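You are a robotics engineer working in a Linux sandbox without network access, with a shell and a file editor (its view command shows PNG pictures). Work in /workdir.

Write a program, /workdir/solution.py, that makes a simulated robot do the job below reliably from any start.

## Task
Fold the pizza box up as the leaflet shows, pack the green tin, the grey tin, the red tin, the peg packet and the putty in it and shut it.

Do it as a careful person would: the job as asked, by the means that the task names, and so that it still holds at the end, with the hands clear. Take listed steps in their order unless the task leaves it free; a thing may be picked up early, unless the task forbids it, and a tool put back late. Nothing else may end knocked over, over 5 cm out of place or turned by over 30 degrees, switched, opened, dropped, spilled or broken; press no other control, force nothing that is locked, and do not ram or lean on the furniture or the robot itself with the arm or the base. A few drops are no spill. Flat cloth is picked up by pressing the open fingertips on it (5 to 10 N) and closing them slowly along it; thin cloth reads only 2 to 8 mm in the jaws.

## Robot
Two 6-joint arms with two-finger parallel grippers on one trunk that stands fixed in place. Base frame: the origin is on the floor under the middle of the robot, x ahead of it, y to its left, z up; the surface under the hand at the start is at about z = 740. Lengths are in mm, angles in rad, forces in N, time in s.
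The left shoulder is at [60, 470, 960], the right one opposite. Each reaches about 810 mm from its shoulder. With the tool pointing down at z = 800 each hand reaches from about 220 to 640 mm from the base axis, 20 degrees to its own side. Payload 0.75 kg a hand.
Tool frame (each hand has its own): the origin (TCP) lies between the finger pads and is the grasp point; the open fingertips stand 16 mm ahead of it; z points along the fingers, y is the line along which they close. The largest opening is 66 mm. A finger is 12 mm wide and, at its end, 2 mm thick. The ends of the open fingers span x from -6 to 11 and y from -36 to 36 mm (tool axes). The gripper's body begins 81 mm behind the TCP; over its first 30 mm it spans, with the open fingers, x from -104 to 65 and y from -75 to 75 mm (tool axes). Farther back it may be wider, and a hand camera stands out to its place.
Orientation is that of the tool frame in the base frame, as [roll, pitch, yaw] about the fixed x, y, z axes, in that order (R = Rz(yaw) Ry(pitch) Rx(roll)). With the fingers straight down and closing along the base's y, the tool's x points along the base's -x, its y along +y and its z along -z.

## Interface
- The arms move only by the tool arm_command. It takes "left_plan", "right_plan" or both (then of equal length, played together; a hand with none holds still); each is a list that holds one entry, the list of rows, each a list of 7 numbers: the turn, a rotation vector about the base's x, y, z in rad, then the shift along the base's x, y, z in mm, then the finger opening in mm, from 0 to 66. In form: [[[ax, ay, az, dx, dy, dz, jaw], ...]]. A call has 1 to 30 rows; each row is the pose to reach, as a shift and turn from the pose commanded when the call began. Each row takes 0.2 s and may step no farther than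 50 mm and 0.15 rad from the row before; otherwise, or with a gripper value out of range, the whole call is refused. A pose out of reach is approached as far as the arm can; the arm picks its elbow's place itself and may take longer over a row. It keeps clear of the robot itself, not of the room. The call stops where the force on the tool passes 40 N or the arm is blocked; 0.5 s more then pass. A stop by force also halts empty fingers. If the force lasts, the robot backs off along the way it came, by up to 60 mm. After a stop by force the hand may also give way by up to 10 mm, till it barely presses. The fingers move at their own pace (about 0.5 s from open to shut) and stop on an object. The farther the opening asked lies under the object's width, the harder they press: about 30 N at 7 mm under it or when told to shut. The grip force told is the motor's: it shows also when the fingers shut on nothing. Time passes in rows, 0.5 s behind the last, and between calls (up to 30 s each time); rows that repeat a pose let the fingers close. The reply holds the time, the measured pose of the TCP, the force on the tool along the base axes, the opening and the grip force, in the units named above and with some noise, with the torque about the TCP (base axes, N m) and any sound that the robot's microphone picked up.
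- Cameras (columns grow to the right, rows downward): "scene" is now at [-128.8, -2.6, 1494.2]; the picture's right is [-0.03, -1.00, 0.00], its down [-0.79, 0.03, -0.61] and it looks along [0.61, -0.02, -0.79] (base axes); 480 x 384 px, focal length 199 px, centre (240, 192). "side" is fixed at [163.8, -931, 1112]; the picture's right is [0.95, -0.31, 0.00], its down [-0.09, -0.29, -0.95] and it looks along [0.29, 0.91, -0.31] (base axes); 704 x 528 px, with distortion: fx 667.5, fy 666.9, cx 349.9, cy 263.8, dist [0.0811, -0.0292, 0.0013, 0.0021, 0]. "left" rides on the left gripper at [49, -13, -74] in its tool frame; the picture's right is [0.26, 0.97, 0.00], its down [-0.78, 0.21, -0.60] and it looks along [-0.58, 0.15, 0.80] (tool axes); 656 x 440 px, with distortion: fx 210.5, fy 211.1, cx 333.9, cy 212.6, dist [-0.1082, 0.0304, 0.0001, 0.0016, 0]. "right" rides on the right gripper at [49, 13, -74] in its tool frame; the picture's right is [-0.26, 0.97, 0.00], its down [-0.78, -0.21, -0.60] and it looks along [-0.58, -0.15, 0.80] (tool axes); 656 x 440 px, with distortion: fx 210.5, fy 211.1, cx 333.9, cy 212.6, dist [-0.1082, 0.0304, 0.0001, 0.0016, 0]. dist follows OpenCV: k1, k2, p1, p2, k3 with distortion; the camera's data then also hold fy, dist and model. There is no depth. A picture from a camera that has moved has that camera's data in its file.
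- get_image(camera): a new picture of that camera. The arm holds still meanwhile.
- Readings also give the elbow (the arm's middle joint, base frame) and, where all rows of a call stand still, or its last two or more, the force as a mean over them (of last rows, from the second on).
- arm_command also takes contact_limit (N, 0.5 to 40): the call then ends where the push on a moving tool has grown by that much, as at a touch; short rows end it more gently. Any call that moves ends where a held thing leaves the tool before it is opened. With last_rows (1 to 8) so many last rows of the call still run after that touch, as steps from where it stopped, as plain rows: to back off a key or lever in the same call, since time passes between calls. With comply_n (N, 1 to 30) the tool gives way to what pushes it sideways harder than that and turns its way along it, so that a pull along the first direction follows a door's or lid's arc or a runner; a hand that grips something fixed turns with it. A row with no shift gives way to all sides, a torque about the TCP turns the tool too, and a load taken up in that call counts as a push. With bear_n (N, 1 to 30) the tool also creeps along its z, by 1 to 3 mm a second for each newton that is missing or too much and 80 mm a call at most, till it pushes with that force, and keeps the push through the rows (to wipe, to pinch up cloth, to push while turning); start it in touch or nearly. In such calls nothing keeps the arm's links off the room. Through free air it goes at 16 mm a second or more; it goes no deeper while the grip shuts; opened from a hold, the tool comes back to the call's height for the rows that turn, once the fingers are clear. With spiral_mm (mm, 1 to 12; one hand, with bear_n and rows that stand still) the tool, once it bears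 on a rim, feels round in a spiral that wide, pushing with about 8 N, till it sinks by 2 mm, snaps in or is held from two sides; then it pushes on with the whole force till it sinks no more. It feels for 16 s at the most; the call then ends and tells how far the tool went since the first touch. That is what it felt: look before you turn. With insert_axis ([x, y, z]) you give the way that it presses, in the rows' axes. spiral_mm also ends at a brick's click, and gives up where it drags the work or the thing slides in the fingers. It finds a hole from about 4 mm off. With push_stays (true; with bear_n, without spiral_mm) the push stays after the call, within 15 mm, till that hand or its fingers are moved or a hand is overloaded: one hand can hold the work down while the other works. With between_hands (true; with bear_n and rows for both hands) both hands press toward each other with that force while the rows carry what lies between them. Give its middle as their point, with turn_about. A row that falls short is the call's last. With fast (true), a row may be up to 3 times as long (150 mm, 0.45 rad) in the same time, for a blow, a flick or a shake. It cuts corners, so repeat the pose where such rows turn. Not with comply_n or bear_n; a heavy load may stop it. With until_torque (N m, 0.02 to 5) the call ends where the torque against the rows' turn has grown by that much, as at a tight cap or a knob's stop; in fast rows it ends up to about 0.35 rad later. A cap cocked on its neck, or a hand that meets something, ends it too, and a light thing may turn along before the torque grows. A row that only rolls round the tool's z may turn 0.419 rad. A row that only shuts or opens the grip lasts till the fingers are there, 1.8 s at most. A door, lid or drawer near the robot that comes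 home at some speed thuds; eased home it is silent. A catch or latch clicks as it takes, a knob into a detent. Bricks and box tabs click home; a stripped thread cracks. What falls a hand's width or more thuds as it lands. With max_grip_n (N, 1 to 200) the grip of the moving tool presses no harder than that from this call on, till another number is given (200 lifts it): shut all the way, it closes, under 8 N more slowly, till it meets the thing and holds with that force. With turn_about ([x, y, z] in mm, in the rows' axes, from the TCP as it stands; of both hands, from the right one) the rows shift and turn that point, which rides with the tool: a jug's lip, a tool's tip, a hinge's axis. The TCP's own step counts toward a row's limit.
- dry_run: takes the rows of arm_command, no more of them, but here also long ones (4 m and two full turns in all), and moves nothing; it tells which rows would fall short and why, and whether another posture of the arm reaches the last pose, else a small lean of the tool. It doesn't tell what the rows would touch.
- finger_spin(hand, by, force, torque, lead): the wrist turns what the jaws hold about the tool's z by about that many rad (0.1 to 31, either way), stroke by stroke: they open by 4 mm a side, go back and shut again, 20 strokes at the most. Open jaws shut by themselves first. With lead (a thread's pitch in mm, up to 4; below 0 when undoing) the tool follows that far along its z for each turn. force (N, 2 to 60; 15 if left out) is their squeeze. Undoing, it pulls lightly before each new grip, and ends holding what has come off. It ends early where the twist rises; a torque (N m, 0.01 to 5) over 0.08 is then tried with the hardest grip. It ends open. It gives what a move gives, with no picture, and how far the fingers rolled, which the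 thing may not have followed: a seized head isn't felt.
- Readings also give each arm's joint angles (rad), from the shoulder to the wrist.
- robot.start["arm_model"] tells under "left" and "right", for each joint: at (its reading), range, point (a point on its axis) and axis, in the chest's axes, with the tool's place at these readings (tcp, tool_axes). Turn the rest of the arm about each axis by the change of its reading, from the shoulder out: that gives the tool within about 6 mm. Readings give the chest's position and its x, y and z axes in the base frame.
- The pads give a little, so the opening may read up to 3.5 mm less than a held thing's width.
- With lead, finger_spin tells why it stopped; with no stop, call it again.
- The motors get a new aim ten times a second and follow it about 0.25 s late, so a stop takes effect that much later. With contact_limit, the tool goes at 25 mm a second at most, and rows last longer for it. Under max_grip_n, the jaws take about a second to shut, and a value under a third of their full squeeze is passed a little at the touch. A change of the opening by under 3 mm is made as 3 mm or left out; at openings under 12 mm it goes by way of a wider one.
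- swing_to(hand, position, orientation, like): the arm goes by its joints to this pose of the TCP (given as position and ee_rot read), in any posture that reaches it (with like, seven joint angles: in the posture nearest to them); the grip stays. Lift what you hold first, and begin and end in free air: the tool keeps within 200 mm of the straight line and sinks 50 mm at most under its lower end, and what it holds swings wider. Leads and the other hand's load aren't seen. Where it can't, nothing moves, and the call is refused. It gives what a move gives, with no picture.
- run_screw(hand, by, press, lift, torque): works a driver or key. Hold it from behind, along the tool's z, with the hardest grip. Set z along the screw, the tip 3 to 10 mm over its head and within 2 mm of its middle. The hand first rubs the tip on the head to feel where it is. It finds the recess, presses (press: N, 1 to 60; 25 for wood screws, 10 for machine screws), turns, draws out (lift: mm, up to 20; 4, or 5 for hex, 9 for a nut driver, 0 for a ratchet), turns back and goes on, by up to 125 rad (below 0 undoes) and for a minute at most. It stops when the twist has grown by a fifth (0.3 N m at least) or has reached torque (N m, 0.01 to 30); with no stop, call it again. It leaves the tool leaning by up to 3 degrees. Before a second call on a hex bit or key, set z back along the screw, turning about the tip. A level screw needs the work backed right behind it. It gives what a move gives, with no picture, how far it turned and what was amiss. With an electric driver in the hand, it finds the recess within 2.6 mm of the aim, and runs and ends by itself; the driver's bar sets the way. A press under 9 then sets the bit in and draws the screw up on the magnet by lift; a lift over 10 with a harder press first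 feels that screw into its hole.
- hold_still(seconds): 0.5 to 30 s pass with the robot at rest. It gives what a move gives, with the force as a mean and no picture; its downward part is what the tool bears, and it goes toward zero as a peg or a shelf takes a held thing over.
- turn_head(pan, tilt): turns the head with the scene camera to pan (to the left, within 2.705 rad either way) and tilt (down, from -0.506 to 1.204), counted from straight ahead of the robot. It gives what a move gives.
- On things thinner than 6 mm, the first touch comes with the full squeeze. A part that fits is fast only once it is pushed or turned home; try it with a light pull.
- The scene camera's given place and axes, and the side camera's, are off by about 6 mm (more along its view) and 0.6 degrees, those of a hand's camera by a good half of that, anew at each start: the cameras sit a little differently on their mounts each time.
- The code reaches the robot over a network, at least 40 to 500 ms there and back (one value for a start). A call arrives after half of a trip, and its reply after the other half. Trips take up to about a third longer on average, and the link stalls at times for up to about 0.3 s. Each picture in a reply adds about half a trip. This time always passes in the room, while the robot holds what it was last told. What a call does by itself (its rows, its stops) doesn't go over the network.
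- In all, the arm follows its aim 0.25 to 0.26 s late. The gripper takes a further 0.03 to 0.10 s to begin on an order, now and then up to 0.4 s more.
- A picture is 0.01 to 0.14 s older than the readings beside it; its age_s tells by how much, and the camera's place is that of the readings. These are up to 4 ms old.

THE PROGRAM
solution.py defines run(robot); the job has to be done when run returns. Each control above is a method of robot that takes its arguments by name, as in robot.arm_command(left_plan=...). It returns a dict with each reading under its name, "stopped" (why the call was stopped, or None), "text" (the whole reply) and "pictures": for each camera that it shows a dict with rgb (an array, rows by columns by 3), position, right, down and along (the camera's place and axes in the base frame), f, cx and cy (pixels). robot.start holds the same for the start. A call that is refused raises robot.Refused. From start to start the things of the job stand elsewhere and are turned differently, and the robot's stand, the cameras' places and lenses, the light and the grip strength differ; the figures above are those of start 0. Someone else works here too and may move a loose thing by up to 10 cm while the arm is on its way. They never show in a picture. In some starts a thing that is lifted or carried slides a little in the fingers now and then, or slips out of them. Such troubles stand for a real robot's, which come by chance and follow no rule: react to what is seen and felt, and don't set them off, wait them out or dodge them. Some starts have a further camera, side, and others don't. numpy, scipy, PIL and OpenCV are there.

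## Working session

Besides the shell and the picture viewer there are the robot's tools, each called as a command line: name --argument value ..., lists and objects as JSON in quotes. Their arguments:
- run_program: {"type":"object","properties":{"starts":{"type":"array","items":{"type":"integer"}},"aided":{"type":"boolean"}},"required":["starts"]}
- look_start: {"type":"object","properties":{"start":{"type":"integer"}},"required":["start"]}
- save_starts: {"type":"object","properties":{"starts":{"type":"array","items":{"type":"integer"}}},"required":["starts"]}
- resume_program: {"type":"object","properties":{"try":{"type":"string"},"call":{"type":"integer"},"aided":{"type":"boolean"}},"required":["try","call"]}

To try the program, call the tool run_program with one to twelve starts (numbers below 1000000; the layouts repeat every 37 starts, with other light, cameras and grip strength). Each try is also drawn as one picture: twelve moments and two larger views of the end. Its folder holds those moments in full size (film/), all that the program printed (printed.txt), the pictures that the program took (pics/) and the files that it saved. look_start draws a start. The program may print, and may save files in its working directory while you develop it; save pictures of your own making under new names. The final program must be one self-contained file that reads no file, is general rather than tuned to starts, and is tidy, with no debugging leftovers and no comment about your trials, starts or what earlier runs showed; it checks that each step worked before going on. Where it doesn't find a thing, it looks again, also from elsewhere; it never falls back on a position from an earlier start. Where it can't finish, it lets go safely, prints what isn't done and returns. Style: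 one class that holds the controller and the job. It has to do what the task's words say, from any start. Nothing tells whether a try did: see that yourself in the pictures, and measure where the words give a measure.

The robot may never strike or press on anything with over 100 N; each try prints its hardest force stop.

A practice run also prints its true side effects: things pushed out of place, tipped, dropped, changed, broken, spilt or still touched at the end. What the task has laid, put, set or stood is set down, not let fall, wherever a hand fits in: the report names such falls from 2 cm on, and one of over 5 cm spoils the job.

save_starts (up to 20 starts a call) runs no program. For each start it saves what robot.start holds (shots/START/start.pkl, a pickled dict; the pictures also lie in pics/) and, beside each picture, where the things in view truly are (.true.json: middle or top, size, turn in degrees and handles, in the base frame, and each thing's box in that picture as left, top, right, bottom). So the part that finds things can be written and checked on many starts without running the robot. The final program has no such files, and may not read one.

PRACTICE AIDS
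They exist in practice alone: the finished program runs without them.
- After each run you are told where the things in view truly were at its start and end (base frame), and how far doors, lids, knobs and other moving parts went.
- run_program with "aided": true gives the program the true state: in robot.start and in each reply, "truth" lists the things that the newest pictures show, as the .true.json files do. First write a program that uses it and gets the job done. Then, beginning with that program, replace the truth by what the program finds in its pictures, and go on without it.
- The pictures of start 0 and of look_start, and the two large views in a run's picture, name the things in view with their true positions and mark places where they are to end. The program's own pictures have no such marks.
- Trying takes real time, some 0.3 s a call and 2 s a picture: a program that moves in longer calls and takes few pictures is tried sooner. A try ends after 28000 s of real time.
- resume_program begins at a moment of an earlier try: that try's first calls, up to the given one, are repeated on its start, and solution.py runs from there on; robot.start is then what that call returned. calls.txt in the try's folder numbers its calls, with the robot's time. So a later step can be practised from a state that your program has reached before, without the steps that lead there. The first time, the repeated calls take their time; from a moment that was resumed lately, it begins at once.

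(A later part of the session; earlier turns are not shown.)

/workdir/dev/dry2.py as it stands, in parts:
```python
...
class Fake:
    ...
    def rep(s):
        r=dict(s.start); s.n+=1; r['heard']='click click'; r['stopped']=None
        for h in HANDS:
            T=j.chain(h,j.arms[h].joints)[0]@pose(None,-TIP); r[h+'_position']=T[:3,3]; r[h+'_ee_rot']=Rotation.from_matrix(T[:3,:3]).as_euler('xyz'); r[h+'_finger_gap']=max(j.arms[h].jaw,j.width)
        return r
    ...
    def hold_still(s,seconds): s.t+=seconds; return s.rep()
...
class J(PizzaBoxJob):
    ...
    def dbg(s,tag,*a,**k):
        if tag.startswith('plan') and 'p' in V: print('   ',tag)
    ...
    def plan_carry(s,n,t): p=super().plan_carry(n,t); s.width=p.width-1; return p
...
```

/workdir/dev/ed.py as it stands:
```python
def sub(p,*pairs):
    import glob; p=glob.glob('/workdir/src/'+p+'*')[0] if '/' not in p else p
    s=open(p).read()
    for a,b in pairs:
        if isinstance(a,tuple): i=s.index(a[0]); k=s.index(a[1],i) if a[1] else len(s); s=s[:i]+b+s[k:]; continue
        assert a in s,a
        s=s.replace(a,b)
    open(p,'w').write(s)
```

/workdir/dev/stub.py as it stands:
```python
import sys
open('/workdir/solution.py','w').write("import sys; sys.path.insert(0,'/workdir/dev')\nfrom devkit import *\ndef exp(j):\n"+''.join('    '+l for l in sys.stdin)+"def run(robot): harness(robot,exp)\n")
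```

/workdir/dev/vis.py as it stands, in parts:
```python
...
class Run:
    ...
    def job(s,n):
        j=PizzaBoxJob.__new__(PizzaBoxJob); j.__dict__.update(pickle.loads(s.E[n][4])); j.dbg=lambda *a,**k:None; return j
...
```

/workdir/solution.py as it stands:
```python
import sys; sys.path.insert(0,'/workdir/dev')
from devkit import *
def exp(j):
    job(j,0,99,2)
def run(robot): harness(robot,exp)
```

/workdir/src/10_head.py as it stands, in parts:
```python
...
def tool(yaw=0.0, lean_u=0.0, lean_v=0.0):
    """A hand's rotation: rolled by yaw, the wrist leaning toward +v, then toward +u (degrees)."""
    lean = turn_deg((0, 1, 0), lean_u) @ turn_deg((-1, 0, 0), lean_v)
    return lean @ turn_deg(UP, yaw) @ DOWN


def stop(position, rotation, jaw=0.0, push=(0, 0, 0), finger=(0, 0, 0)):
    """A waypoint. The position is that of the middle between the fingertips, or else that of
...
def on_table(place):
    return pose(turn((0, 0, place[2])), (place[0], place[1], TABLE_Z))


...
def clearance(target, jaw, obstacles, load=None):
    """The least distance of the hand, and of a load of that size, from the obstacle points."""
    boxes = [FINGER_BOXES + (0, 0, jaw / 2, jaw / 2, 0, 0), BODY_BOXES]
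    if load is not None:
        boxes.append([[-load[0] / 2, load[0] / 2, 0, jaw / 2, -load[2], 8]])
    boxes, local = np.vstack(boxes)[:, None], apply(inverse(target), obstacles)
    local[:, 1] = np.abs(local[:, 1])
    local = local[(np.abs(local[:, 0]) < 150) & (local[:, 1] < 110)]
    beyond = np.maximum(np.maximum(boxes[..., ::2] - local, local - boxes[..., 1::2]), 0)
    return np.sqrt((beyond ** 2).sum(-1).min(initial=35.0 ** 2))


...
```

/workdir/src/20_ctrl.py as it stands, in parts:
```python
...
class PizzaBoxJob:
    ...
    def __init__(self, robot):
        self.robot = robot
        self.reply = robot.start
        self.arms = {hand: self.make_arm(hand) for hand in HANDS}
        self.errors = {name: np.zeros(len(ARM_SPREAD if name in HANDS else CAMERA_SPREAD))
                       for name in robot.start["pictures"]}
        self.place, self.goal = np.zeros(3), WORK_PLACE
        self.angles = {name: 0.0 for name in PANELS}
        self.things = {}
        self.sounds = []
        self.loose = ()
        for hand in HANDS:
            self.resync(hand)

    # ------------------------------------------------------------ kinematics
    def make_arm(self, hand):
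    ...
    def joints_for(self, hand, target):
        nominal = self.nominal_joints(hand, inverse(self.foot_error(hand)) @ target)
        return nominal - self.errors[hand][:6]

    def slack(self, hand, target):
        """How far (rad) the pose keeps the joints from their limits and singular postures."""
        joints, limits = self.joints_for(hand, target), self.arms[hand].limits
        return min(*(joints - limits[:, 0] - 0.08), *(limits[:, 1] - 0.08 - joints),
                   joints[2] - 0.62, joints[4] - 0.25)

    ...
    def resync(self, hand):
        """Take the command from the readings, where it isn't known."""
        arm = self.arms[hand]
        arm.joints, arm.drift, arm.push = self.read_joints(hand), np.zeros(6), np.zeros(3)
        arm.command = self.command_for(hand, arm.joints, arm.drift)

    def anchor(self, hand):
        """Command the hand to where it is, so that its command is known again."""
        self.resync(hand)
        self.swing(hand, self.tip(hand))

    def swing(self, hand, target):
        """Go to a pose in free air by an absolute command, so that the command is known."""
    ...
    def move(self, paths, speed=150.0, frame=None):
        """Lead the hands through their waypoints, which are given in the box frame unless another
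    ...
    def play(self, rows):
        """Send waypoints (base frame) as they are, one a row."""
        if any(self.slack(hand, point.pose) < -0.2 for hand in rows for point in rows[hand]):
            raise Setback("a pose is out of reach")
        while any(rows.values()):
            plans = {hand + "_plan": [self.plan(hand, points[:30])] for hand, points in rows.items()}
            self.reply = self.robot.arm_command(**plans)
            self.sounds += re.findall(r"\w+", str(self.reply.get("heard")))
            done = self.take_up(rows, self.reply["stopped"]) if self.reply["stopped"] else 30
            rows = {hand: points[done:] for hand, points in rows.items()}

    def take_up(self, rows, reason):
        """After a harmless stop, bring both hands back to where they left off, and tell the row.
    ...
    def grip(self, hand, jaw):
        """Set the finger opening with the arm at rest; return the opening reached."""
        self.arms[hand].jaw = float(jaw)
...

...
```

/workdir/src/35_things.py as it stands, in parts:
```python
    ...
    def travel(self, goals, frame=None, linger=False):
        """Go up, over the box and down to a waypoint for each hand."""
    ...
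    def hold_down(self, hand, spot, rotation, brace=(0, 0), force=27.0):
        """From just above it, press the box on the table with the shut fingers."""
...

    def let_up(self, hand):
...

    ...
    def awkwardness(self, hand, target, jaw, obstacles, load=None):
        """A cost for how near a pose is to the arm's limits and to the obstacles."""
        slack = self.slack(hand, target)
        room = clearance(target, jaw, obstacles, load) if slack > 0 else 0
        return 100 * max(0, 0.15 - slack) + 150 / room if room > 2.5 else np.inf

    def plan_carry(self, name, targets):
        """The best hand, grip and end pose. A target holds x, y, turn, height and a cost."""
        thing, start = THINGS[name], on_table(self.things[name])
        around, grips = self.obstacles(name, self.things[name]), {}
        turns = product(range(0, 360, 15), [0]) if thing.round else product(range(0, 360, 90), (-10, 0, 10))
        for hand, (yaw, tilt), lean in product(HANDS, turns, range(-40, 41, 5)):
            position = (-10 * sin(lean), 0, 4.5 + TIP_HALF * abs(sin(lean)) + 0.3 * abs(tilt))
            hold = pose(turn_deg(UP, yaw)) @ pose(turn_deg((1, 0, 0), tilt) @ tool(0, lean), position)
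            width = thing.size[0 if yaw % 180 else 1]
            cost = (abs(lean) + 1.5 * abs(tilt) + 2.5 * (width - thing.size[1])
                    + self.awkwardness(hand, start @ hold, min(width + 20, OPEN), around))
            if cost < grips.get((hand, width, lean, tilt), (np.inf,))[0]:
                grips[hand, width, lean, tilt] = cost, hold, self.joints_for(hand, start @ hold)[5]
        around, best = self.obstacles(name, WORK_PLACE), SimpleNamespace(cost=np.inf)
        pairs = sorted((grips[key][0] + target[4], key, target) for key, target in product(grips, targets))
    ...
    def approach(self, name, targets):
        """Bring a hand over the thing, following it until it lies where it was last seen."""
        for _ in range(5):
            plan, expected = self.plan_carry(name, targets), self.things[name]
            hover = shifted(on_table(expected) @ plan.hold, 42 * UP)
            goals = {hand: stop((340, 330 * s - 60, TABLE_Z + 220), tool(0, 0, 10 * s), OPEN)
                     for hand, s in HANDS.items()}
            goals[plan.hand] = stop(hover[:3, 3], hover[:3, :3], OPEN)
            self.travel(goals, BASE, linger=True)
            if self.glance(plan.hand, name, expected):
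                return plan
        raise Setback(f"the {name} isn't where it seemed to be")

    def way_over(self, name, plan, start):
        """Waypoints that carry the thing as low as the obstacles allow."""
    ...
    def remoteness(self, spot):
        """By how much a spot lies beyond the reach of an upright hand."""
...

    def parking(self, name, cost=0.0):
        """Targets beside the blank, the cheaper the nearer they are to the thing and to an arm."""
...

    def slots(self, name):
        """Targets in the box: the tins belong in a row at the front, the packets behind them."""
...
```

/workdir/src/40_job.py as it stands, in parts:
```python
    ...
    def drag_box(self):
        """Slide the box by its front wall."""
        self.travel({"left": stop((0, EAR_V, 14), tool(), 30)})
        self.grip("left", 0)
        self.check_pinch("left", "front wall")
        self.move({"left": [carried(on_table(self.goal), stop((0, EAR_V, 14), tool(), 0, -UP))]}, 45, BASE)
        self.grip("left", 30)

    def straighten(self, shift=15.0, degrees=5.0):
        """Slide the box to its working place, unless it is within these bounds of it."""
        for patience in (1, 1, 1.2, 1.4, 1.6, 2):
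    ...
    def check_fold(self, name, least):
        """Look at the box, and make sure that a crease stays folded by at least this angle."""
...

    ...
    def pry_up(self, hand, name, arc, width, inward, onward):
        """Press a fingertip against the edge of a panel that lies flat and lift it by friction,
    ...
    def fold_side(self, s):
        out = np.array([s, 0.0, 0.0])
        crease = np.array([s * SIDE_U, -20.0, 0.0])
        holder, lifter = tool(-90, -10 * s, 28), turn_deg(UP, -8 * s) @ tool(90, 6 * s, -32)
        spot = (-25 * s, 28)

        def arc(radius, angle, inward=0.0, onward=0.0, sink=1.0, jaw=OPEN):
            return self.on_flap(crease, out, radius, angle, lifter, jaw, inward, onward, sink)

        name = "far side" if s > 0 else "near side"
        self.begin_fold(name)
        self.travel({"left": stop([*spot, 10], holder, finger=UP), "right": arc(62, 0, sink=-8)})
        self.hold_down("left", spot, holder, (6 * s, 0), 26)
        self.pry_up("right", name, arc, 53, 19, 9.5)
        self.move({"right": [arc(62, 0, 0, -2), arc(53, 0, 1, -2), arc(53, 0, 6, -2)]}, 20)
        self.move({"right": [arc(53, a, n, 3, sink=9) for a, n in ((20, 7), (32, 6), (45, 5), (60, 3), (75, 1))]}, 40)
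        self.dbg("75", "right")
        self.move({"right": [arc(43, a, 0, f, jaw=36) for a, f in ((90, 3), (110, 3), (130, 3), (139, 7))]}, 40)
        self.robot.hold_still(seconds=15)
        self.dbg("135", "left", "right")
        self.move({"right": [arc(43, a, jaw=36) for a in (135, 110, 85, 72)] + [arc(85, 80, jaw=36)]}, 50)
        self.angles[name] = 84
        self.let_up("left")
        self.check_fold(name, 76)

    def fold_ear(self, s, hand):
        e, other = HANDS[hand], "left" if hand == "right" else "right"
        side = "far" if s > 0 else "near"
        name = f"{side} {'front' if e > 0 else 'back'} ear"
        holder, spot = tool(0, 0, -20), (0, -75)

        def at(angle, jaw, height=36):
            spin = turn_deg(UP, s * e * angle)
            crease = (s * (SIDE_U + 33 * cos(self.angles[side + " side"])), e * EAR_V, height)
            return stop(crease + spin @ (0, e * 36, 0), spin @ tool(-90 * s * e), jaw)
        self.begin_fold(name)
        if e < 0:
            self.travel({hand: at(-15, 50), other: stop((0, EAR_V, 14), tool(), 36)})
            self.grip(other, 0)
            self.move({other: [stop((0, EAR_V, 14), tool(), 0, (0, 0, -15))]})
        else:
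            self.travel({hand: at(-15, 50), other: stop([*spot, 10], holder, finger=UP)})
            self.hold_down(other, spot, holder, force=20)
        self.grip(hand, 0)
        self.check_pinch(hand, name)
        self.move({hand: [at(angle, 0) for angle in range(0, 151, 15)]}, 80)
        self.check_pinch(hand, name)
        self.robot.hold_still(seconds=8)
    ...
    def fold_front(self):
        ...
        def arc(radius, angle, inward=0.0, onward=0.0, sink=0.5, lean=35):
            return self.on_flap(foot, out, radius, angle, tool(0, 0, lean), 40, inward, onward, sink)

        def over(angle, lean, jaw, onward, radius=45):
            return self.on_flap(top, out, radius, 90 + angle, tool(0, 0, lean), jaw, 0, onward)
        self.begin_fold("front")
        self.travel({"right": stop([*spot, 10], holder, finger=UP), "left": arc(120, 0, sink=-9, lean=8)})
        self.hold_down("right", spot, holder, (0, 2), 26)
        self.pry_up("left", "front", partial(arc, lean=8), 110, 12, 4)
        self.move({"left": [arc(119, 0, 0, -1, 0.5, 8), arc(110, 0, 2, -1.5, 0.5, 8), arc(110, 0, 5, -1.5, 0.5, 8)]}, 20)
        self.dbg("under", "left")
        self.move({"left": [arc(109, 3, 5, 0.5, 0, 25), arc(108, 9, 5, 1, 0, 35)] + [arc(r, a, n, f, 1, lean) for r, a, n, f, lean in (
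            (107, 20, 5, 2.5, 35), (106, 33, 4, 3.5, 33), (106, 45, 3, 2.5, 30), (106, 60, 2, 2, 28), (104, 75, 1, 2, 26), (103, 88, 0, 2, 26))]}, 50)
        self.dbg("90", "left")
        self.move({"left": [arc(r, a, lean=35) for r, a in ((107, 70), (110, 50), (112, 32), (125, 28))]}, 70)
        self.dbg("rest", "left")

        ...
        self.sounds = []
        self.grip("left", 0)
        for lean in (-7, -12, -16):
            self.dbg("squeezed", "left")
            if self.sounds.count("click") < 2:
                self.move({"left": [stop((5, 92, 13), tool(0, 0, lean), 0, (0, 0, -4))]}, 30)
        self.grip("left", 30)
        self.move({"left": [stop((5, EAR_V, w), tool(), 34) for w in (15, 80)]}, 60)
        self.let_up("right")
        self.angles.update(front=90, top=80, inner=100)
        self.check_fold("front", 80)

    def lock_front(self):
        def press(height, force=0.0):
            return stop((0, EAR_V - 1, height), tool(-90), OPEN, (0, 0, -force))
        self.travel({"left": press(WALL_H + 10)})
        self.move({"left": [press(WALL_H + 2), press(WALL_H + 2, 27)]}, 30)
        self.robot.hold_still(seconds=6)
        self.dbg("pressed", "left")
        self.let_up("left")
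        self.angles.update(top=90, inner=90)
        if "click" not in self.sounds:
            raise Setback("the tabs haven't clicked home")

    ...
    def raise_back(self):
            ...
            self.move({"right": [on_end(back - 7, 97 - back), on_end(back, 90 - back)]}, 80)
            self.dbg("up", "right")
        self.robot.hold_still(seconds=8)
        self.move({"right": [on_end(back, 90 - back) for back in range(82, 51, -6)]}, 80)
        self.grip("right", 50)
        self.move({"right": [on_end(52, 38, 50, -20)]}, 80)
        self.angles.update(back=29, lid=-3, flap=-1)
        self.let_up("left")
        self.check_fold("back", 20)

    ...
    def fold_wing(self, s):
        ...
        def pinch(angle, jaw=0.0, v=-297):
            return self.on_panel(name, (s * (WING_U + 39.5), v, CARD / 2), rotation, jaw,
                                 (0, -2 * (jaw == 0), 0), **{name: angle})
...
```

```bash
cd /workdir; ./py - <<'E'
from ed import sub
sub('10',('''    """The least distance of the hand, and of a load of that size, from the obstacle points."""''',
'''    """The least distance of the hand, and of a load of that size, from the obstacle points,
    or of the hand's body from the table."""'''),
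('''    return np.sqrt((beyond ** 2).sum(-1).min(initial=35.0 ** 2))''',
'''    low = (BODY_BOXES.reshape(-1, 3, 2) * np.c_[[target[2, 0], -abs(target[2, 1]), target[2, 2]]]).min(2).sum(1)
    return min(np.sqrt((beyond ** 2).sum(-1).min(initial=35.0 ** 2)), low.min() + target[2, 3] - TABLE_Z - 6)'''))
sub('20',('''        self.resync(hand)
        self.swing(hand, self.tip(hand))''','''        self.resync(hand)
        with suppress(self.robot.Refused):
            self.swing(hand, self.tip(hand))'''),
('''            done = self.take_up(''','''            short = [hand for hand in rows if hand + " hand out of reach" in self.reply["text"]]
            done = self.take_up('''),
('''            rows = {hand: points[done:]''','''            for hand in short:
                self.anchor(hand)
            rows = {hand: points[done:]'''))
sub('30',('''        self.travel(goals, BASE, linger=True)
        return [self.look''','''        self.travel(goals, BASE, linger=True)
        for hand in HANDS:
            if np.linalg.norm(self.lag(hand)) > 4:
                self.swing(hand, self.aim(hand))
        return [self.look'''))
sub('35',('''if slack > 0 else 0
        return 100 * max(0, 0.15 - slack) + 150''','''if slack > -0.1 else 0
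        return max(0, 15 - 100 * slack, 15 - 400 * slack) + 150'''),
('range(-40, 41, 5)','range(-50, 51, 5)'),
('position = (-10 * sin(lean), 0,','position = (-np.clip(50 - abs(lean), 3, 10) * sin(lean), 0,'))
sub('40',('tool(-90, -10 * s, 28)','tool(-90 - 20 * s, -12 * s, 28)'),('(-25 * s, 28)','(5 * s, 36)'),
(('''        self.travel({"left": stop([*spot, 10], holder, finger=UP), "right": arc(62''','''        self.dbg("75"'''),
'''        start = max(0, self.angles[name] - 18)
        self.travel({"left": stop([*spot, 10], holder, finger=UP), "right": arc(62, start, sink=-8)})
        self.hold_down("left", spot, holder, (7 * s, 0), 24)
        self.pry_up("right", name, arc, 53, 19, 9.5)
        self.move({"right": [arc(62, start, 0, -2), arc(53, start, 1, -2), arc(53, start, 6, -2)]}, 20)
        self.move({"right": [arc(53, max(a, start), n, 3, sink=9) for a, n in ((20, 7), (32, 6), (45, 5), (60, 3), (75, 1))]}, 40)
'''),('(130, 3), (139, 7))','(130, 3), (142, 9))'),('self.check_fold(name, 76)','self.check_fold(name, 82 if start < 50 else 78)'),
('holder, spot = tool(0, 0, -20), (0, -75)','holder, spot, wall = tool(0, 0, -27), (-12 * s, -75), (-25 * s, EAR_V, 14)'),
('other: stop((0, EAR_V, 14), tool(), 36)','other: stop(wall, tool(), 36)'),('stop((0, EAR_V, 14), tool(), 0, (0, 0, -15))','stop(wall, tool(), 0, (0, 0, -15))'),
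('110, 12, 4)','110, 16, 4)'),('WING_U + 39.5','WING_U + 37.5 - s / 2'),('self.check_fold("back", 20)','self.check_fold("back", 12)'),
('''        self.grip("left", 30)
        self.move({"left": [stop((5, EAR_V, w), tool(), 34) for w in (15, 80)]}, 60)
        self.let_up("right")
''','''        self.let_up("right")
        if self.sounds.count("click") < 2:
            self.help_lock()
        self.grip("left", 30)
        self.move({"left": [stop((5, EAR_V, w), tool(), 34) for w in (15, 80)]}, 60)
'''),
('''    def lock_front(self):''','''    def help_lock(self):
        """Press the front wall down with the right hand, while the left one keeps it pinched."""
        def press(height, force=0.0, v=EAR_V - 2):
            return stop((-58, v, WALL_H + height), tool(-35, -22, -25), 0, (0, 0, -force), UP)
        self.move({"left": [stop((5, EAR_V, 14), tool(0, 10, -4))]}, 30)
        self.move({"right": [press(20, v=0), press(10)]})
        self.move({"right": [press(4), press(2, 20), press(2, 20), press(2)]}, 30)
        self.dbg("helped", "left", "right")
        self.move({"right": [press(10), press(20, v=0)]})

    def lock_front(self):'''),('tries=3','tries=4'))
sub('/workdir/dev/dry2.py',("r['heard']='click click'","r['heard']=os.environ.get('HEARD','click click')"))
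E
for c in "-35, -22, -25" "45, -22, -25" "90, -22, -25" "0, -25, -25" "135, -22, -25"; do echo $c; SUB="tool(-35, -22, -25)=>tool($c);;self.help_lock()=>self.title='help'; self.help_lock(); self.title='x'" HEARD=no V=b HB=60 python3 dev/dry2.py "[2]" 6 6 | grep help; done; HB=40 python3 dev/dry2.py "[2]" 2 13
```

```text
-35, -22, -25
   help both hands 4.67 L cam R finger [[-54.0, 89.0, 57.0]]
45, -22, -25
   help both hands 3.79 L cam R finger [[-55.0, 95.0, 60.0]]
   help right slack -0.03 [1.  0.5 1.8 0.3 0.2 0.1] [-45. -10.  56.]
90, -22, -25
   help both hands 13.97 L cam R fingertop [[-59.0, 96.0, 57.0]]
   help right slack -0.04 [ 1.   0.5  1.8  0.4  0.2 -0.5] [-45. -11.  52.]
0, -25, -25
   help both hands 4.27 L body R mount [[-53.0, 91.0, 65.0]]
   help right slack -0.07 [1.  0.5 1.8 0.  0.2 0.9] [-45. -10.  59.]
135, -22, -25
   help both hands 7.09 L cam R fingertop [[-59.0, 92.0, 55.0]]
   help right slack -0.05 [ 0.9  0.5  1.8  0.5  0.2 -1. ] [-44. -15.  50.]
layout 2 calls 181 time 555 pics 48 cpu 4
   the far side both hands 24.81 L mount R rail [[41.0, -13.0, 30.0]]
   the near side both hands 24.81 L mount R rail [[-41.0, -13.0, 30.0]]
   the near front ear both hands 23.02 L mount R rail [[-75.0, 64.0, 36.0]]
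   the front wall both hands 17.22 L rail R rail [[5.0, 58.0, 57.0]]
   the near back ear both hands 17.02 L rail R mount [[-70.0, -68.0, 36.0]]
   the flap both hands 27.49 L mount R body [[0.0, -292.0, 118.0]]
```

```bash
cd /workdir; ./py - <<'E'
from ed import sub
sub('40',('holder, spot, wall = tool(0, 0, -27), (-12 * s, -75), (-25 * s, EAR_V, 14)','holder, spot = (tool(0, 0, -27), (-12 * s, -75)) if e > 0 else (tool(0, -16 * s), (-12 * s, EAR_V, 15))'),
('stop(wall, tool(),','stop(spot, holder,'),('tool(0, 10, -4)','tool(0, 22, -4)'))
E
for c in "-35, -10, -20" "20, -10, -20" "70, -10, -20" "100, -10, -20"; do echo $c; SUB="tool(-35, -22, -25)=>tool($c);;self.help_lock()=>self.title='help'; self.help_lock(); self.title='x'" HEARD=no V=b HB=60 python3 dev/dry2.py "[2]" 6 6 | grep help; done; HB=60 python3 dev/dry2.py "[2]" 8 9
cat > tmp/far.py <<'E'
from vis import *
r=Run('058_start2'); n=272
for name,x,y,yaw in [('grey tin',x,y,0) for x,y in((600,0),(612,0),(625,0),(640,0),(650,60),(665,-60),(690,120),(720,200))]+[('putty',x,y,a) for x,y in ((600,0),(615,0),(640,-50)) for a in (0,.8,1.57)]:
    j=r.job(n); j.things={name:np.array([x,y,yaw],float),'red tin':np.array([574,200,0.])}; t=time.time()
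    try: p=j.plan_carry(name,j.slots(name)+j.parking(name,60-.5*j.remoteness(j.things[name][:2])))
    except Setback as e: print(x,y,yaw,round(j.remoteness((x,y))+585),e); continue
    s=on_table(j.things[name])@p.hold; W=[s]+[w.pose for w in j.way_over(name,p,s)]+[p.end]; Q=np.array([j.joints_for(p.hand,w) for w in W])
    print(name,x,y,yaw,round(j.remoteness((x,y))+585),p.hand,p.lean,p.place,'cost %.0f minq5 %.2f elbow %.2f step %.2f slack %.2f t%.1f'%(p.cost,Q[:,4].min(),Q[:,2].min(),np.abs(np.diff(Q,axis=0)).max(),min(j.slack(p.hand,w) for w in W),time.time()-t))
E
./py tmp/far.py
```

```text
-35, -10, -20
   help both hands 16.71 L cam R fingertop [[-61.0, 93.0, 55.0]]
20, -10, -20
   help both hands 4.87 L body R mount [[-53.0, 93.0, 57.0]]
70, -10, -20
   help both hands 10.79 L cam R rail [[-57.0, 96.0, 57.0]]
100, -10, -20
   help both hands 10.17 L cam R rail [[-59.0, 96.0, 57.0]]
layout 2 calls 122 time 379 pics 40 cpu 2
   the far back ear both hands 52.08 L rail R rail [[-12.0, 93.0, 90.0], [59.0, -94.0, 90.0]]
   the near back ear both hands 13.60 L rail R mount [[-75.0, -64.0, 36.0]]
grey tin 600 0 0 716 right (-45, 0) [400.3  20.5   0. ] cost 82 minq5 0.34 elbow 0.88 step 0.31 slack 0.01 t0.4
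grey tin 612 0 0 725 right (-50, 0) [400.3  20.5   0. ] cost 88 minq5 0.27 elbow 0.91 step 0.29 slack 0.00 t0.4
grey tin 625 0 0 735 right (-50, 0) [ 574. -250.    0.] cost 103 minq5 0.17 elbow 0.84 step 0.31 slack -0.08 t0.5
grey tin 640 0 0 747 right (-50, 0) [ 574. -250.    0.] cost 124 minq5 0.19 elbow 0.70 step 0.29 slack -0.10 t0.5
grey tin 650 60 0 718 left (-50, 0) [525. 190.   1.] cost 93 minq5 0.27 elbow 0.93 step 0.33 slack 0.01 t0.5
grey tin 665 -60 0 731 right (-50, 0) [ 574.  -190.     5.2] cost 92 minq5 0.24 elbow 0.88 step 0.29 slack -0.01 t0.5
grey tin 690 120 0 721 left (-45, 0) [525.  190.    0.5] cost 100 minq5 0.31 elbow 0.78 step 0.24 slack -0.04 t0.5
grey tin 720 200 0 713 left (-45, 0) [525.  190.    0.5] cost 90 minq5 0.41 elbow 0.85 step 0.20 slack -0.01 t0.5
putty 600 0 0 716 right (-50, 10) [ 574.  -280.     5.2] cost 151 minq5 0.68 elbow 0.73 step 0.09 slack -0.08 t0.3
putty 600 0 0.8 716 right (-45, 0) [382.5 -51.5   5.8] cost 87 minq5 0.33 elbow 0.91 step 0.34 slack 0.02 t0.3
putty 600 0 1.57 716 right (-50, 10) [ 574. -160.    1.] cost 213 minq5 0.68 elbow 0.73 step 0.07 slack -0.08 t0.3
615 0 0 727 no hand gets at the putty
putty 615 0 0.8 727 right (-50, 0) [ 574. -190.    1.] cost 98 minq5 0.22 elbow 0.91 step 0.25 slack -0.03 t0.3
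615 0 1.57 727 no hand gets at the putty
putty 640 -50 0 716 right (-45, 10) [ 574.  -250.     5.2] cost 123 minq5 0.61 elbow 0.74 step 0.10 slack -0.05 t0.3
putty 640 -50 0.8 716 right (-45, 0) [382.5 -51.5   5.8] cost 87 minq5 0.32 elbow 0.88 step 0.38 slack 0.01 t0.3
putty 640 -50 1.57 716 right (-45, 10) [ 574. -190.    1.] cost 181 minq5 0.61 elbow 0.74 step 0.09 slack -0.05 t0.3
```

```bash
cd /workdir; ./py - <<'E'
from ed import sub
sub('40',('(tool(0, -16 * s), (-12 * s, EAR_V, 15))','(tool(), (25 - 25 * s, EAR_V, 10))'),('tool(-35, -22, -25)','tool(-35, -10, -20)'),('stop((-58, v,','stop((-62, v,'))
E
HB=60 python3 dev/dry2.py "[2]" 8 9; echo /workdir/runs/058_start6/ck_5.pkl > dev/resume.txt; grep "CHECKPOINT 5" runs/058_start6/out.txt; python3 dev/stub.py <<'E'
job(j,6,9,1)
E
```

```text
layout 2 calls 122 time 379 pics 40 cpu 2
   the far back ear both hands 27.56 L rail R cam [[70.0, -68.0, 36.0]]
   the near back ear both hands 23.04 L rail R mount [[-66.0, -73.0, 36.0]]
CHECKPOINT 5 call 166 t 415.7 real 540
```

resume_program --try "058_start6" --call 166 --aided true

```text
start 6: the program ran to its end; ended at 537 s after 47 calls; force stops 1, the hardest at 40 N; side effects: pz box right back ear is still touched; picture: runs/059_start6/film.png
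truly, at the start (base frame, mm): pizza box middle [298.0, -21.0, 741.0], turned 171.0 degrees; green tin middle [472.0, -10.0, 752.0], turned -117.0 degrees; pizza box inside top [298.0, -23.0, 743.0], turned 171.0 degrees; grey tin middle [556.0, 36.0, 752.0], turned -68.0 degrees; red tin middle [474.0, 190.0, 752.0], turned 87.0 degrees; peg packet middle [482.0, -193.0, 749.0], turned 100.0 degrees; putty middle [564.0, -38.0, 750.0], turned 95.0 degrees; pizza box front wall middle [318.0, 101.0, 741.0], turned to -0.0 degrees (shut 90.0, open 0.0); pizza box wall top middle [323.0, 130.0, 741.0], turned to -0.0 degrees (shut 90.0, open 0.0); pizza box inner wall middle [327.0, 159.0, 741.0], turned to -0.0 degrees (shut 90.0, open 0.0); pizza box left front ear middle [434.0, 81.0, 741.0], turned to -0.0 degrees (shut 90.0, open 0.0); pizza box right front ear middle [201.0, 119.0, 741.0], turned to -0.0 degrees (shut 90.0, open 0.0); pizza box back wall middle [278.0, -143.0, 741.0], turned to -0.0 degrees (shut 90.0, open 0.0); pizza box left side middle [415.0, -40.0, 741.0], turned to 0.0 degrees (shut 90.0, open 0.0); pizza box left back ear middle [395.0, -161.0, 741.0], turned to 0.0 degrees (shut 90.0, open 0.0); pizza box lid middle [259.0, -259.0, 741.0], turned to 0.0 degrees (shut 90.0, open 0.0)
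truly, at the end (base frame, mm): pizza box middle [333.0, -15.0, 742.0], turned 150.0 degrees; green tin middle [575.0, -285.0, 752.0], turned -148.0 degrees; pizza box inside top [332.0, -16.0, 743.0], turned 150.0 degrees; grey tin middle [571.0, 181.0, 752.0], turned -37.0 degrees; red tin middle [523.0, 187.0, 752.0], turned 87.0 degrees; peg packet middle [528.0, -376.0, 749.0], turned 59.0 degrees; putty middle [573.0, -198.0, 750.0], turned 75.0 degrees; pizza box inner wall middle [397.0, 96.0, 792.0], turned to 69.7 degrees (shut 90.0, open 0.0); pizza box wall top middle [406.0, 110.0, 770.0], turned to 33.9 degrees (shut 90.0, open 0.0); pizza box front wall middle [393.0, 89.0, 754.0], turned to 28.9 degrees (shut 90.0, open 0.0); pizza box left front ear middle [437.0, 34.0, 771.0], turned to 87.7 degrees (shut 90.0, open 0.0); pizza box right front ear middle [325.0, 105.0, 772.0], turned to 77.2 degrees (shut 90.0, open 0.0); pizza box left side middle [415.0, -62.0, 768.0], turned to 84.6 degrees (shut 90.0, open 0.0); pizza box right side middle [251.0, 33.0, 768.0], turned to 81.5 degrees (shut 90.0, open 0.0); small gun middle [395.0, 346.0, 747.0], turned -90.0 degrees; small gun middle [445.0, 346.0, 747.0], turned -90.0 degrees
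truly, parts that move: pizza box front wall turns from 90 (shut) to 0 (open) degrees: -0 at the start, -0 to 91.4 on the way, 28.9 at the end; pizza box wall top turns from 90 (shut) to 0 (open) degrees: -0 at the start, -0 to 60.1 on the way, 33.9 at the end; pizza box inner wall turns from 90 (shut) to 0 (open) degrees: -0 at the start, -0 to 122.1 on the way, 69.7 at the end; pizza box left front ear turns from 90 (shut) to 0 (open) degrees: -0 at the start, -15.8 to 150.3 on the way, 87.7 at the end; pizza box right front ear turns from 90 (shut) to 0 (open) degrees: -0 at the start, -14.9 to 150.2 on the way, 77.2 at the end; pizza box back wall turns from 90 (shut) to 0 (open) degrees: -0 at the start, -0 to 1.2 on the way, 0.5 at the end; pizza box left side turns from 90 (shut) to 0 (open) degrees: 0 at the start, 0 to 142 on the way, 84.6 at the end; pizza box left back ear turns from 90 (shut) to 0 (open) degrees: 0 at the start, -15.7 to 0.1 on the way, -2.9 at the end
```

```bash
cd /workdir; ./o | cut -c1-210
```

```text
== /workdir/runs/059_start6
== STEP 6 the front wall
[170] lifted R [-19.8 -39.9   2.5] e[-0.   0.1  0. ] g0 f[ 1  0 26] L [ -9.3 142.4  61.5] e[-14.3 -27.8   3.1] g39 f[ 0  0 -4] | NBE=-1.1 NFE=89 NS=81 inner=3.2 top=9
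[173] lifted R [-19.5 -40.3   2.5] e[ 0.3 -0.3  0. ] g0 f[ 0  0 27] L [ -4.6 148.5  59.6] e[ -9.6 -21.7   1.1] g39 f[ 2  2 -4] | front=22 inner=16 top=28
[176] lifted R [-19.5 -40.6   2.5] e[ 0.3 -0.6  0. ] g0 f[ 1 -2 28] L [ -9.8 143.3  58.2] e[-14.8 -27.   -0.2] g39 f[ 3  2 -5] | box=404 -15 741 y1 t0 front=29 inner=13 top=24
[178] under L [  5.2 182.7   5.3] e[ 0.2 -4.1  3. ] g39 f[-2  4 -1] | front=2.0 inner=2.6 top=7
[179] 90 L [  4.9  81.2 111.3] e[-0.1 -1.   0.6] g39 f[-5  8  1] | front=73 inner=11 top=22
[180] rest L [  4.7 190.1  69.4] e[-0.3 -0.5 -0.3] g39 f[ 6 -2 -4] | FBE=-2.9 front=34 inner=6 top=12
[182] pinch inner wall L [  6.2 165.7  55.5] e[ 1.2  0.6 -0.6] g2 f[-6  5  3] | front=33 inner=3.2 top=9
[183] creased L [  6.4 125.9  76.8] e[ 1.4 -0.9  3.7] g2 f[-5  5  5] | front=48 inner=20 top=32
[184] up L [ 6.1 93.6 89.5] e[1.1 3.4 0.9] g2 f[-8 10  2] | front=83 inner=6 top=15
[185] over 15 L [ 5.3 69.  88.5] e[ 0.3 -0.7  1.4] g31 f[ 6 -7  0] | front=88 inner=9 top=18
[186] over 35 L [ 5.4 58.6 84.9] e[ 0.4 -0.8  1.7] g31 f[ 6 -5  1] | FFE=95 NFE=94 front=91 inner=13 top=26
[187] over 60 L [ 5.3 49.4 77. ] e[ 0.3 -0.5  2.9] g31 f[ 5 -5  3] | FFE=103 FS=84 NFE=97 inner=18 top=42
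[188] over 85 L [ 5.2 45.8 67.1] e[ 0.2 -0.2  5.5] g31 f[ 3 -2  6] | FFE=104 inner=43
[189] open L [ 4.9 85.9 61.9] e[-0.1 -3.9  1. ] g64 f[ 7 -9  2] | FFE=91 NFE=93 NS=82 front=88 inner=46 top=49
[190] pliers L [ 5.7 78.9 22.1] e[ 0.7 -7.1  8.1] g38 f[ 1 -2 12] | FFE=89 FS=85 NFE=89 NS=85 front=89 inner=104 top=39
[191] squeezed L [ 3.7 83.2 13. ] e[-1.3 -2.8 -1. ] g28 f[ 0 -2  5] | FFE=90 FS=86 NFE=90 NS=86 box=404 -14 741 y1 t0 inner=114 top=42
[192] squeezed L [ 3.8 92.6 12.9] e[-1.2  0.6 -0.1] g9 f[-6  7  7] | FS=88 NS=88 front=91 inner=122 top=57
[193] squeezed L [ 4.  93.8 12.4] e[-1.   1.8 -0.6] g12 f[-9 13  7] | box=404 -15 741 y1 t0 inner=120 top=59
[198] helped L [ 7.9 95.2 14.8] e[2.9 2.  0.8] g8 f[-7  7  5] R [-65.1  88.1  45.7] e[-0.5 -4.7 -9.5] g0 f[ 1  0 -6] | back=0.8 box=408 -11 743 y-1 t1 inner=119 top=60
[204] fit 0.70 [365.8  42.5 -34.2] err [15.4 24.1  0. ] NFE=97(88) FFE=99(88) front=104(52) top=80(34) inner=100(70) FBE=0(-3)
CHECKPOINT 6 call 205 t 517.6 real 175
== STEP 7 locking the front wall
[208] pressed L [-19.1  99.1  22.2] e[-19.1   6.9 -32.8] g65 f[-1  3  3] | FFE=88 FS=85 NFE=77 NS=82 box=333 -15 742 y-30 t0 front=20 inner=72 top=34
Trouble with locking the front wall: the tabs haven't clicked home
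FAILED 7 locking the front wall
[213] end | front=29 inner=70
real 202
```

```bash
cd /workdir; for d in runs/056_start[012347]; do sed -n '/STEP 6/,/STEP 7/p' $d/out.txt | grep -E "\] (met|under|90) " | sed -E 's/ (FS|NS|FFE|NFE|back|FBE|NBE|lid|flap)=[-0-9.]+//g; s/ box=.* t[0-9]+//; s/g[0-9]+ //; s/^[^ ]* //' | tr '\n' ';' | sed -E 's/90 L[^|]*/90/g'; echo; done;  for d in runs/058_start*; do sed -n '/STEP 6/,/STEP 7/p' $d/out.txt | grep -E "\] (lifted) " | sed -E 's/ (FS|NS|FFE|NFE|back|FBE|NBE|lid|flap)=[-0-9.]+//g; s/ box=.* t[0-9]+//; s/.*\|//' | tr '\n' ';'; echo; done
```

```text
met L [  5.7 187.4   3.2] e[0.7 0.6 0.9] f[ 0  6 -2] |;under L [  3.8 186.9   3.6] e[-1.2  0.1  1.3] f[-5 10 -1] |;90| front=84 inner=7 top=8;
met L [  6.  187.1   3.4] e[1.  0.4 1.1] f[-1  6 -2] |;under L [  5.8 186.8   3.4] e[ 0.8 -0.   1.1] f[ 0  6 -2] |;90| front=2.4 top=3.3;met L [  5.6 186.    3.6] e[ 0.6 -0.8  1.3] f[ 1  4 -2] | front=1.8;under L [  5.3 185.6   4.4] e[ 0.3 -1.2  2.1] f[-3  8  0] | front=1.4 inner=0 top=4.7;90| front=80 inner=7 top=13;
met L [  6.7 187.7   3.4] e[1.7 0.9 1.1] f[ 0  7 -1] |;under L [  6.3 187.7   4. ] e[1.3 0.9 1.7] f[-5 10  0] | front=0.7;90| front=68 inner=12 top=32;
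met L [  5.1 187.2   2.8] e[0.1 0.4 0.5] f[-1  6 -3] |;under L [  5.2 186.8   2.9] e[ 0.2 -0.   0.6] f[ 0  6 -3] |;90| front=83 inner=7 top=8;
met L [  4.6 186.8   4.1] e[-0.4 -0.   1.8] f[-3 10 -4] |;under L [  4.2 186.6   3.7] e[-0.8 -0.2  1.4] f[-4 10 -2] | front=0.6;90| front=68 inner=13 top=30;
met L [  4.1 186.    2.6] e[-0.9 -0.8  0.3] f[-3  8 -4] |;under L [  4.5 186.3   2.7] e[-0.5 -0.5  0.4] f[-1  5 -4] |;90| front=69 inner=14 top=27;
 front=1 inner=1.0 top=0.9; front=13 inner=15 top=30;
 inner=1; front=14 inner=15 top=31;
 front=0.8 inner=1.2 top=1.2; front=13 inner=15 top=35;
 inner=-1.6 top=4.4; front=12 inner=14 top=33;
; inner=-1.6 top=5; front=13 inner=13 top=39;
 inner=-1.8 top=5;
 inner=0.9 top=0.8; front=12 inner=15 top=32;
 front=1.0 top=-0.7; front=12 inner=15 top=33;
 front=0.7 inner=1.2 top=1.3; front=14 inner=15 top=32;
 front=0.7; front=0.9 inner=-0.8 top=-1.0; inner=-0.7 top=-0.8; front=14 inner=15 top=30;
```

```bash
cd /workdir; ./py - <<'E'
from ed import sub
sub('40',(('''        self.pry_up("left", "front"''','''        self.dbg("under"'''),
'''        meet = [arc(119, 0, 0, -1, lean=8), arc(110, 0, 3, -1.5, lean=8), arc(110, 0, 6, -1.5, lean=8)]
        self.move({"left": meet}, 20)
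        self.move({"left": [arc(109, 7, 8, 1.2, 0, 8), arc(108, 16, 8, 2, 0, 8), arc(116, 15, lean=8),
                            arc(122, 10, lean=8), arc(119, 0, sink=-4, lean=8)]}, 50)
        self.move({"left": meet}, 20)
'''),
(('''        self.let_up("right")
        if self.sounds.count''','''    def lock_front'''),'''        if self.sounds.count("click") < 2:
            self.help_lock()
            self.move({"right": [stop([*spot, w], holder, finger=UP) for w in (70, 10)]})
            self.hold_down("right", spot, holder)
        self.grip("left", 30)
        self.move({"left": [stop((5, EAR_V, w), tool(), jaw) for w, jaw in ((15, 34), (80, OPEN), (110, OPEN))]}, 60)
        self.let_up("right")
        self.angles.update(front=90, top=80, inner=100)
        self.check_fold("front", 80)

    def help_lock(self):
        """Press the front wall down with the right hand, while the left one keeps it pinched."""
        def press(height, force=0.0, back=0.0):
            return stop((-66, wall - back, WALL_H + height), tool(75, -14, -20), 0, (0, 0.1 * force, -force))
        self.move({"left": [stop((5, EAR_V, 14), tool(0, lean, -2)) for lean in (0, 25)]}, 40)
        self.let_up("right")
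        wall = EAR_V + self.lag("left")[1]
        self.move({"right": [press(30, back=90), press(22)]})
        self.dbg("helping", "left", "right")
        self.move({"right": [press(6), press(4, 20)]}, 30)
        self.dbg("helped", "left", "right")
        self.robot.hold_still(seconds=3)
        self.move({"right": [press(4), press(22), press(30, back=90)]}, 60)

'''))
E
SUB="self.help_lock()=>self.title='help'; self.help_lock(); self.title='x'" HEARD=no V=b HB=60 python3 dev/dry2.py "[2]" 6 6 | grep -E "help| x "
```

```text
   help both hands 18.87 L cam R rail [[-66.0, 93.0, 57.0]]
   x both hands 53.42 L rail R rail [[5.0, 93.0, 14.0]]
```

resume_program --try "058_start6" --call 166 --aided true

```text
start 6: the program ran to its end; ended at 520 s after 42 calls; force stops 0; side effects: none; picture: runs/060_start6/film.png
truly, at the start (base frame, mm): pizza box middle [298.0, -21.0, 741.0], turned 171.0 degrees; green tin middle [472.0, -10.0, 752.0], turned -117.0 degrees; pizza box inside top [298.0, -23.0, 743.0], turned 171.0 degrees; grey tin middle [556.0, 36.0, 752.0], turned -68.0 degrees; red tin middle [474.0, 190.0, 752.0], turned 87.0 degrees; peg packet middle [482.0, -193.0, 749.0], turned 100.0 degrees; putty middle [564.0, -38.0, 750.0], turned 95.0 degrees; pizza box front wall middle [318.0, 101.0, 741.0], turned to -0.0 degrees (shut 90.0, open 0.0); pizza box wall top middle [323.0, 130.0, 741.0], turned to -0.0 degrees (shut 90.0, open 0.0); pizza box inner wall middle [327.0, 159.0, 741.0], turned to -0.0 degrees (shut 90.0, open 0.0); pizza box left front ear middle [434.0, 81.0, 741.0], turned to -0.0 degrees (shut 90.0, open 0.0); pizza box right front ear middle [201.0, 119.0, 741.0], turned to -0.0 degrees (shut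 90.0, open 0.0); pizza box back wall middle [278.0, -143.0, 741.0], turned to -0.0 degrees (shut 90.0, open 0.0); pizza box left side middle [415.0, -40.0, 741.0], turned to 0.0 degrees (shut 90.0, open 0.0); pizza box left back ear middle [395.0, -161.0, 741.0], turned to 0.0 degrees (shut 90.0, open 0.0); pizza box lid middle [259.0, -259.0, 741.0], turned to 0.0 degrees (shut 90.0, open 0.0)
truly, at the end (base frame, mm): pizza box middle [406.0, -11.0, 741.0], turned -180.0 degrees; green tin middle [575.0, -285.0, 752.0], turned -148.0 degrees; pizza box inside top [406.0, -13.0, 743.0], turned -180.0 degrees; grey tin middle [571.0, 181.0, 752.0], turned -37.0 degrees; red tin middle [523.0, 187.0, 752.0], turned 87.0 degrees; peg packet middle [528.0, -376.0, 749.0], turned 59.0 degrees; putty middle [573.0, -198.0, 750.0], turned 75.0 degrees; pizza box inner wall middle [405.0, 94.0, 799.0], turned to 73.5 degrees (shut 90.0, open 0.0); pizza box wall top middle [405.0, 118.0, 787.0], turned to 33.9 degrees (shut 90.0, open 0.0); pizza box front wall middle [405.0, 102.0, 762.0], turned to 51.6 degrees (shut 90.0, open 0.0); pizza box right front ear middle [339.0, 83.0, 772.0], turned to 87.0 degrees (shut 90.0, open 0.0); pizza box left front ear middle [470.0, 84.0, 771.0], turned to 87.3 degrees (shut 90.0, open 0.0); pizza box right side middle [310.0, -12.0, 768.0], turned to 80.8 degrees (shut 90.0, open 0.0); pizza box left side middle [500.0, -11.0, 768.0], turned to 84.7 degrees (shut 90.0, open 0.0); pizza box lid flap middle [409.0, -366.0, 742.0], turned to 0.3 degrees (shut 90.0, open 0.0); pizza box lid middle [408.0, -253.0, 742.0], turned to -0.2 degrees (shut 90.0, open 0.0)
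truly, parts that move: pizza box front wall turns from 90 (shut) to 0 (open) degrees: -0 at the start, -0 to 92 on the way, 51.6 at the end; pizza box wall top turns from 90 (shut) to 0 (open) degrees: -0 at the start, -0 to 60.1 on the way, 33.9 at the end; pizza box inner wall turns from 90 (shut) to 0 (open) degrees: -0 at the start, -0 to 124.2 on the way, 73.5 at the end; pizza box left front ear turns from 90 (shut) to 0 (open) degrees: -0 at the start, -0 to 109.7 on the way, 87.3 at the end; pizza box right front ear turns from 90 (shut) to 0 (open) degrees: -0 at the start, -0 to 100.9 on the way, 87 at the end; pizza box back wall turns from 90 (shut) to 0 (open) degrees: -0 at the start, -0 to 2.3 on the way, 0.1 at the end; pizza box left side turns from 90 (shut) to 0 (open) degrees: 0 at the start, 0 to 88 on the way, 84.7 at the end; pizza box left back ear turns from 90 (shut) to 0 (open) degrees: 0 at the start, -3 to 0 on the way, -3 at the end
```

```bash
cd /workdir; ./o | cut -c1-210
```

```text
== /workdir/runs/060_start6
== STEP 6 the front wall
[171] under L [  5.6 187.    3.6] e[0.6 0.2 1.3] g40 f[-2  7 -1] | NBE=-1.1 NFE=89 NS=81 front=1
[172] 90 L [  6.2  82.4 111.3] e[1.2 0.2 0.6] g39 f[-4  6  0] | front=82 inner=7 top=8
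[173] rest L [  5.3 190.7  69.2] e[ 0.3  0.1 -0.5] g39 f[ 6 -2 -4] | front=39 inner=1.4 top=1.4
[175] pinch inner wall L [  6.1 165.   56.5] e[ 1.1 -0.2  0.4] g2 f[-6  3  4] | front=36 inner=3.6 top=3.0
[176] creased L [  7.  126.   77.8] e[ 2.  -0.8  4.7] g2 f[-5  5  5] | front=52 inner=33 top=15
[177] up L [ 6.8 93.2 89.1] e[1.8 3.  0.4] g2 f[-7 10  2] | front=86 inner=14 top=2.9
[178] over 15 L [ 6.  69.5 87.8] e[ 1.  -0.2  0.7] g31 f[ 6 -7  0] | FFE=90 NFE=91 front=91 inner=18 top=5
[179] over 35 L [ 6.1 60.6 84.8] e[1.1 1.2 1.5] g31 f[ 6 -5  1] | FFE=105 FS=84 NFE=98 front=92 inner=27 top=12
[180] over 60 L [ 6.1 51.1 76.4] e[1.1 1.2 2.4] g31 f[ 4 -2  3] | FFE=110 NFE=101 inner=32 top=30
[181] over 85 L [ 6.  47.2 67.3] e[1.  1.2 5.7] g31 f[ 2 -1  7] | NFE=100 inner=42 top=42
[182] open L [ 5.3 86.  62.3] e[ 0.3 -3.8  1.4] g64 f[ 8 -8  1] | FFE=92 NFE=94 NS=82 front=89 inner=47 top=48
  !! call 183 stopped: stopped in row 12 (left hand): the held thing left the tool; the commanded pose is now the measured one
[186] pliers L [ 2.  85.  10.4] e[-3.  -1.  -3.6] g38 f[0 0 1] | FFE=89 FS=86 NFE=89 NS=86 box=403 -11 741 y1 t0 inner=105 top=38
[187] squeezed L [ 0.7 88.4  4.1] e[-4.3  2.4 -9.9] g26 f[ 0 -1 -1] | FFE=90 NFE=90 box=403 -10 741 y2 t0 front=90 inner=116 top=39
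[188] squeezed L [ 0.7 88.8  5.3] e[-4.3 -3.2 -7.7] g26 f[-6  5 -2] | FS=87 NS=87 back=0.6 box=403 -10 742 y2 t0 inner=120 top=35
[189] squeezed L [ 1.6 89.  11.3] e[-3.4 -3.  -1.7] g26 f[-10  13   6] | back=2.3 box=403 -10 745 y1 t2 front=91 inner=123 top=33
[193] helping L [ 2.8 94.9  8.8] e[-2.2  1.7 -5.2] g8 f[-5  4  0] R [-68.6  94.   73. ] e[-2.6 -1.2 -2. ] g0 f[-4 -8  1] | FS=88 NS=88 back=0.6 box=405 -12 743 y0 t1 inner=121 top=59
[194] helped L [ 4.1 95.2  8.2] e[-0.9  2.  -5.8] g8 f[-6  5 -2] R [-67.9  96.1  59.9] e[-1.9  0.9  2.9] g0 f[-1 -2 25] | back=0 box=406 -12 744 y0 t2 inner=120
[204] fit 0.86 [407.4  -6.8   0.5] err [0.1 0.  0.7] NFE=97(87) FFE=98(87) front=52(52) top=80(34) inner=100(74)
Trouble with the front wall: the front stands at only 52 degrees
FAILED 6 the front wall
[208] end | FFE=87 FS=85 NFE=87 NS=81 box=406 -11 741 y0 t0 front=52 inner=74 top=34
real 187
```

```bash
cd /workdir; ./py - <<'E'
from ed import sub
sub('40',('''        self.move({"left": [stop((5, EAR_V, 14), tool(0, lean, -2)) for lean in (0, 25)]}, 40)
''','''        self.move({"left": [stop((5, EAR_V - 2, 16), tool(0, lean, -2), 16) for lean in (0, 25)]}, 40)
'''),('''        self.robot.hold_still(seconds=3)
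        self.move({"right": [press(4),''','''        self.grip("left", 0)
        self.dbg("helped", "left", "right")
        self.move({"right": [press(4),'''))
E
```

```text
(no output)
```

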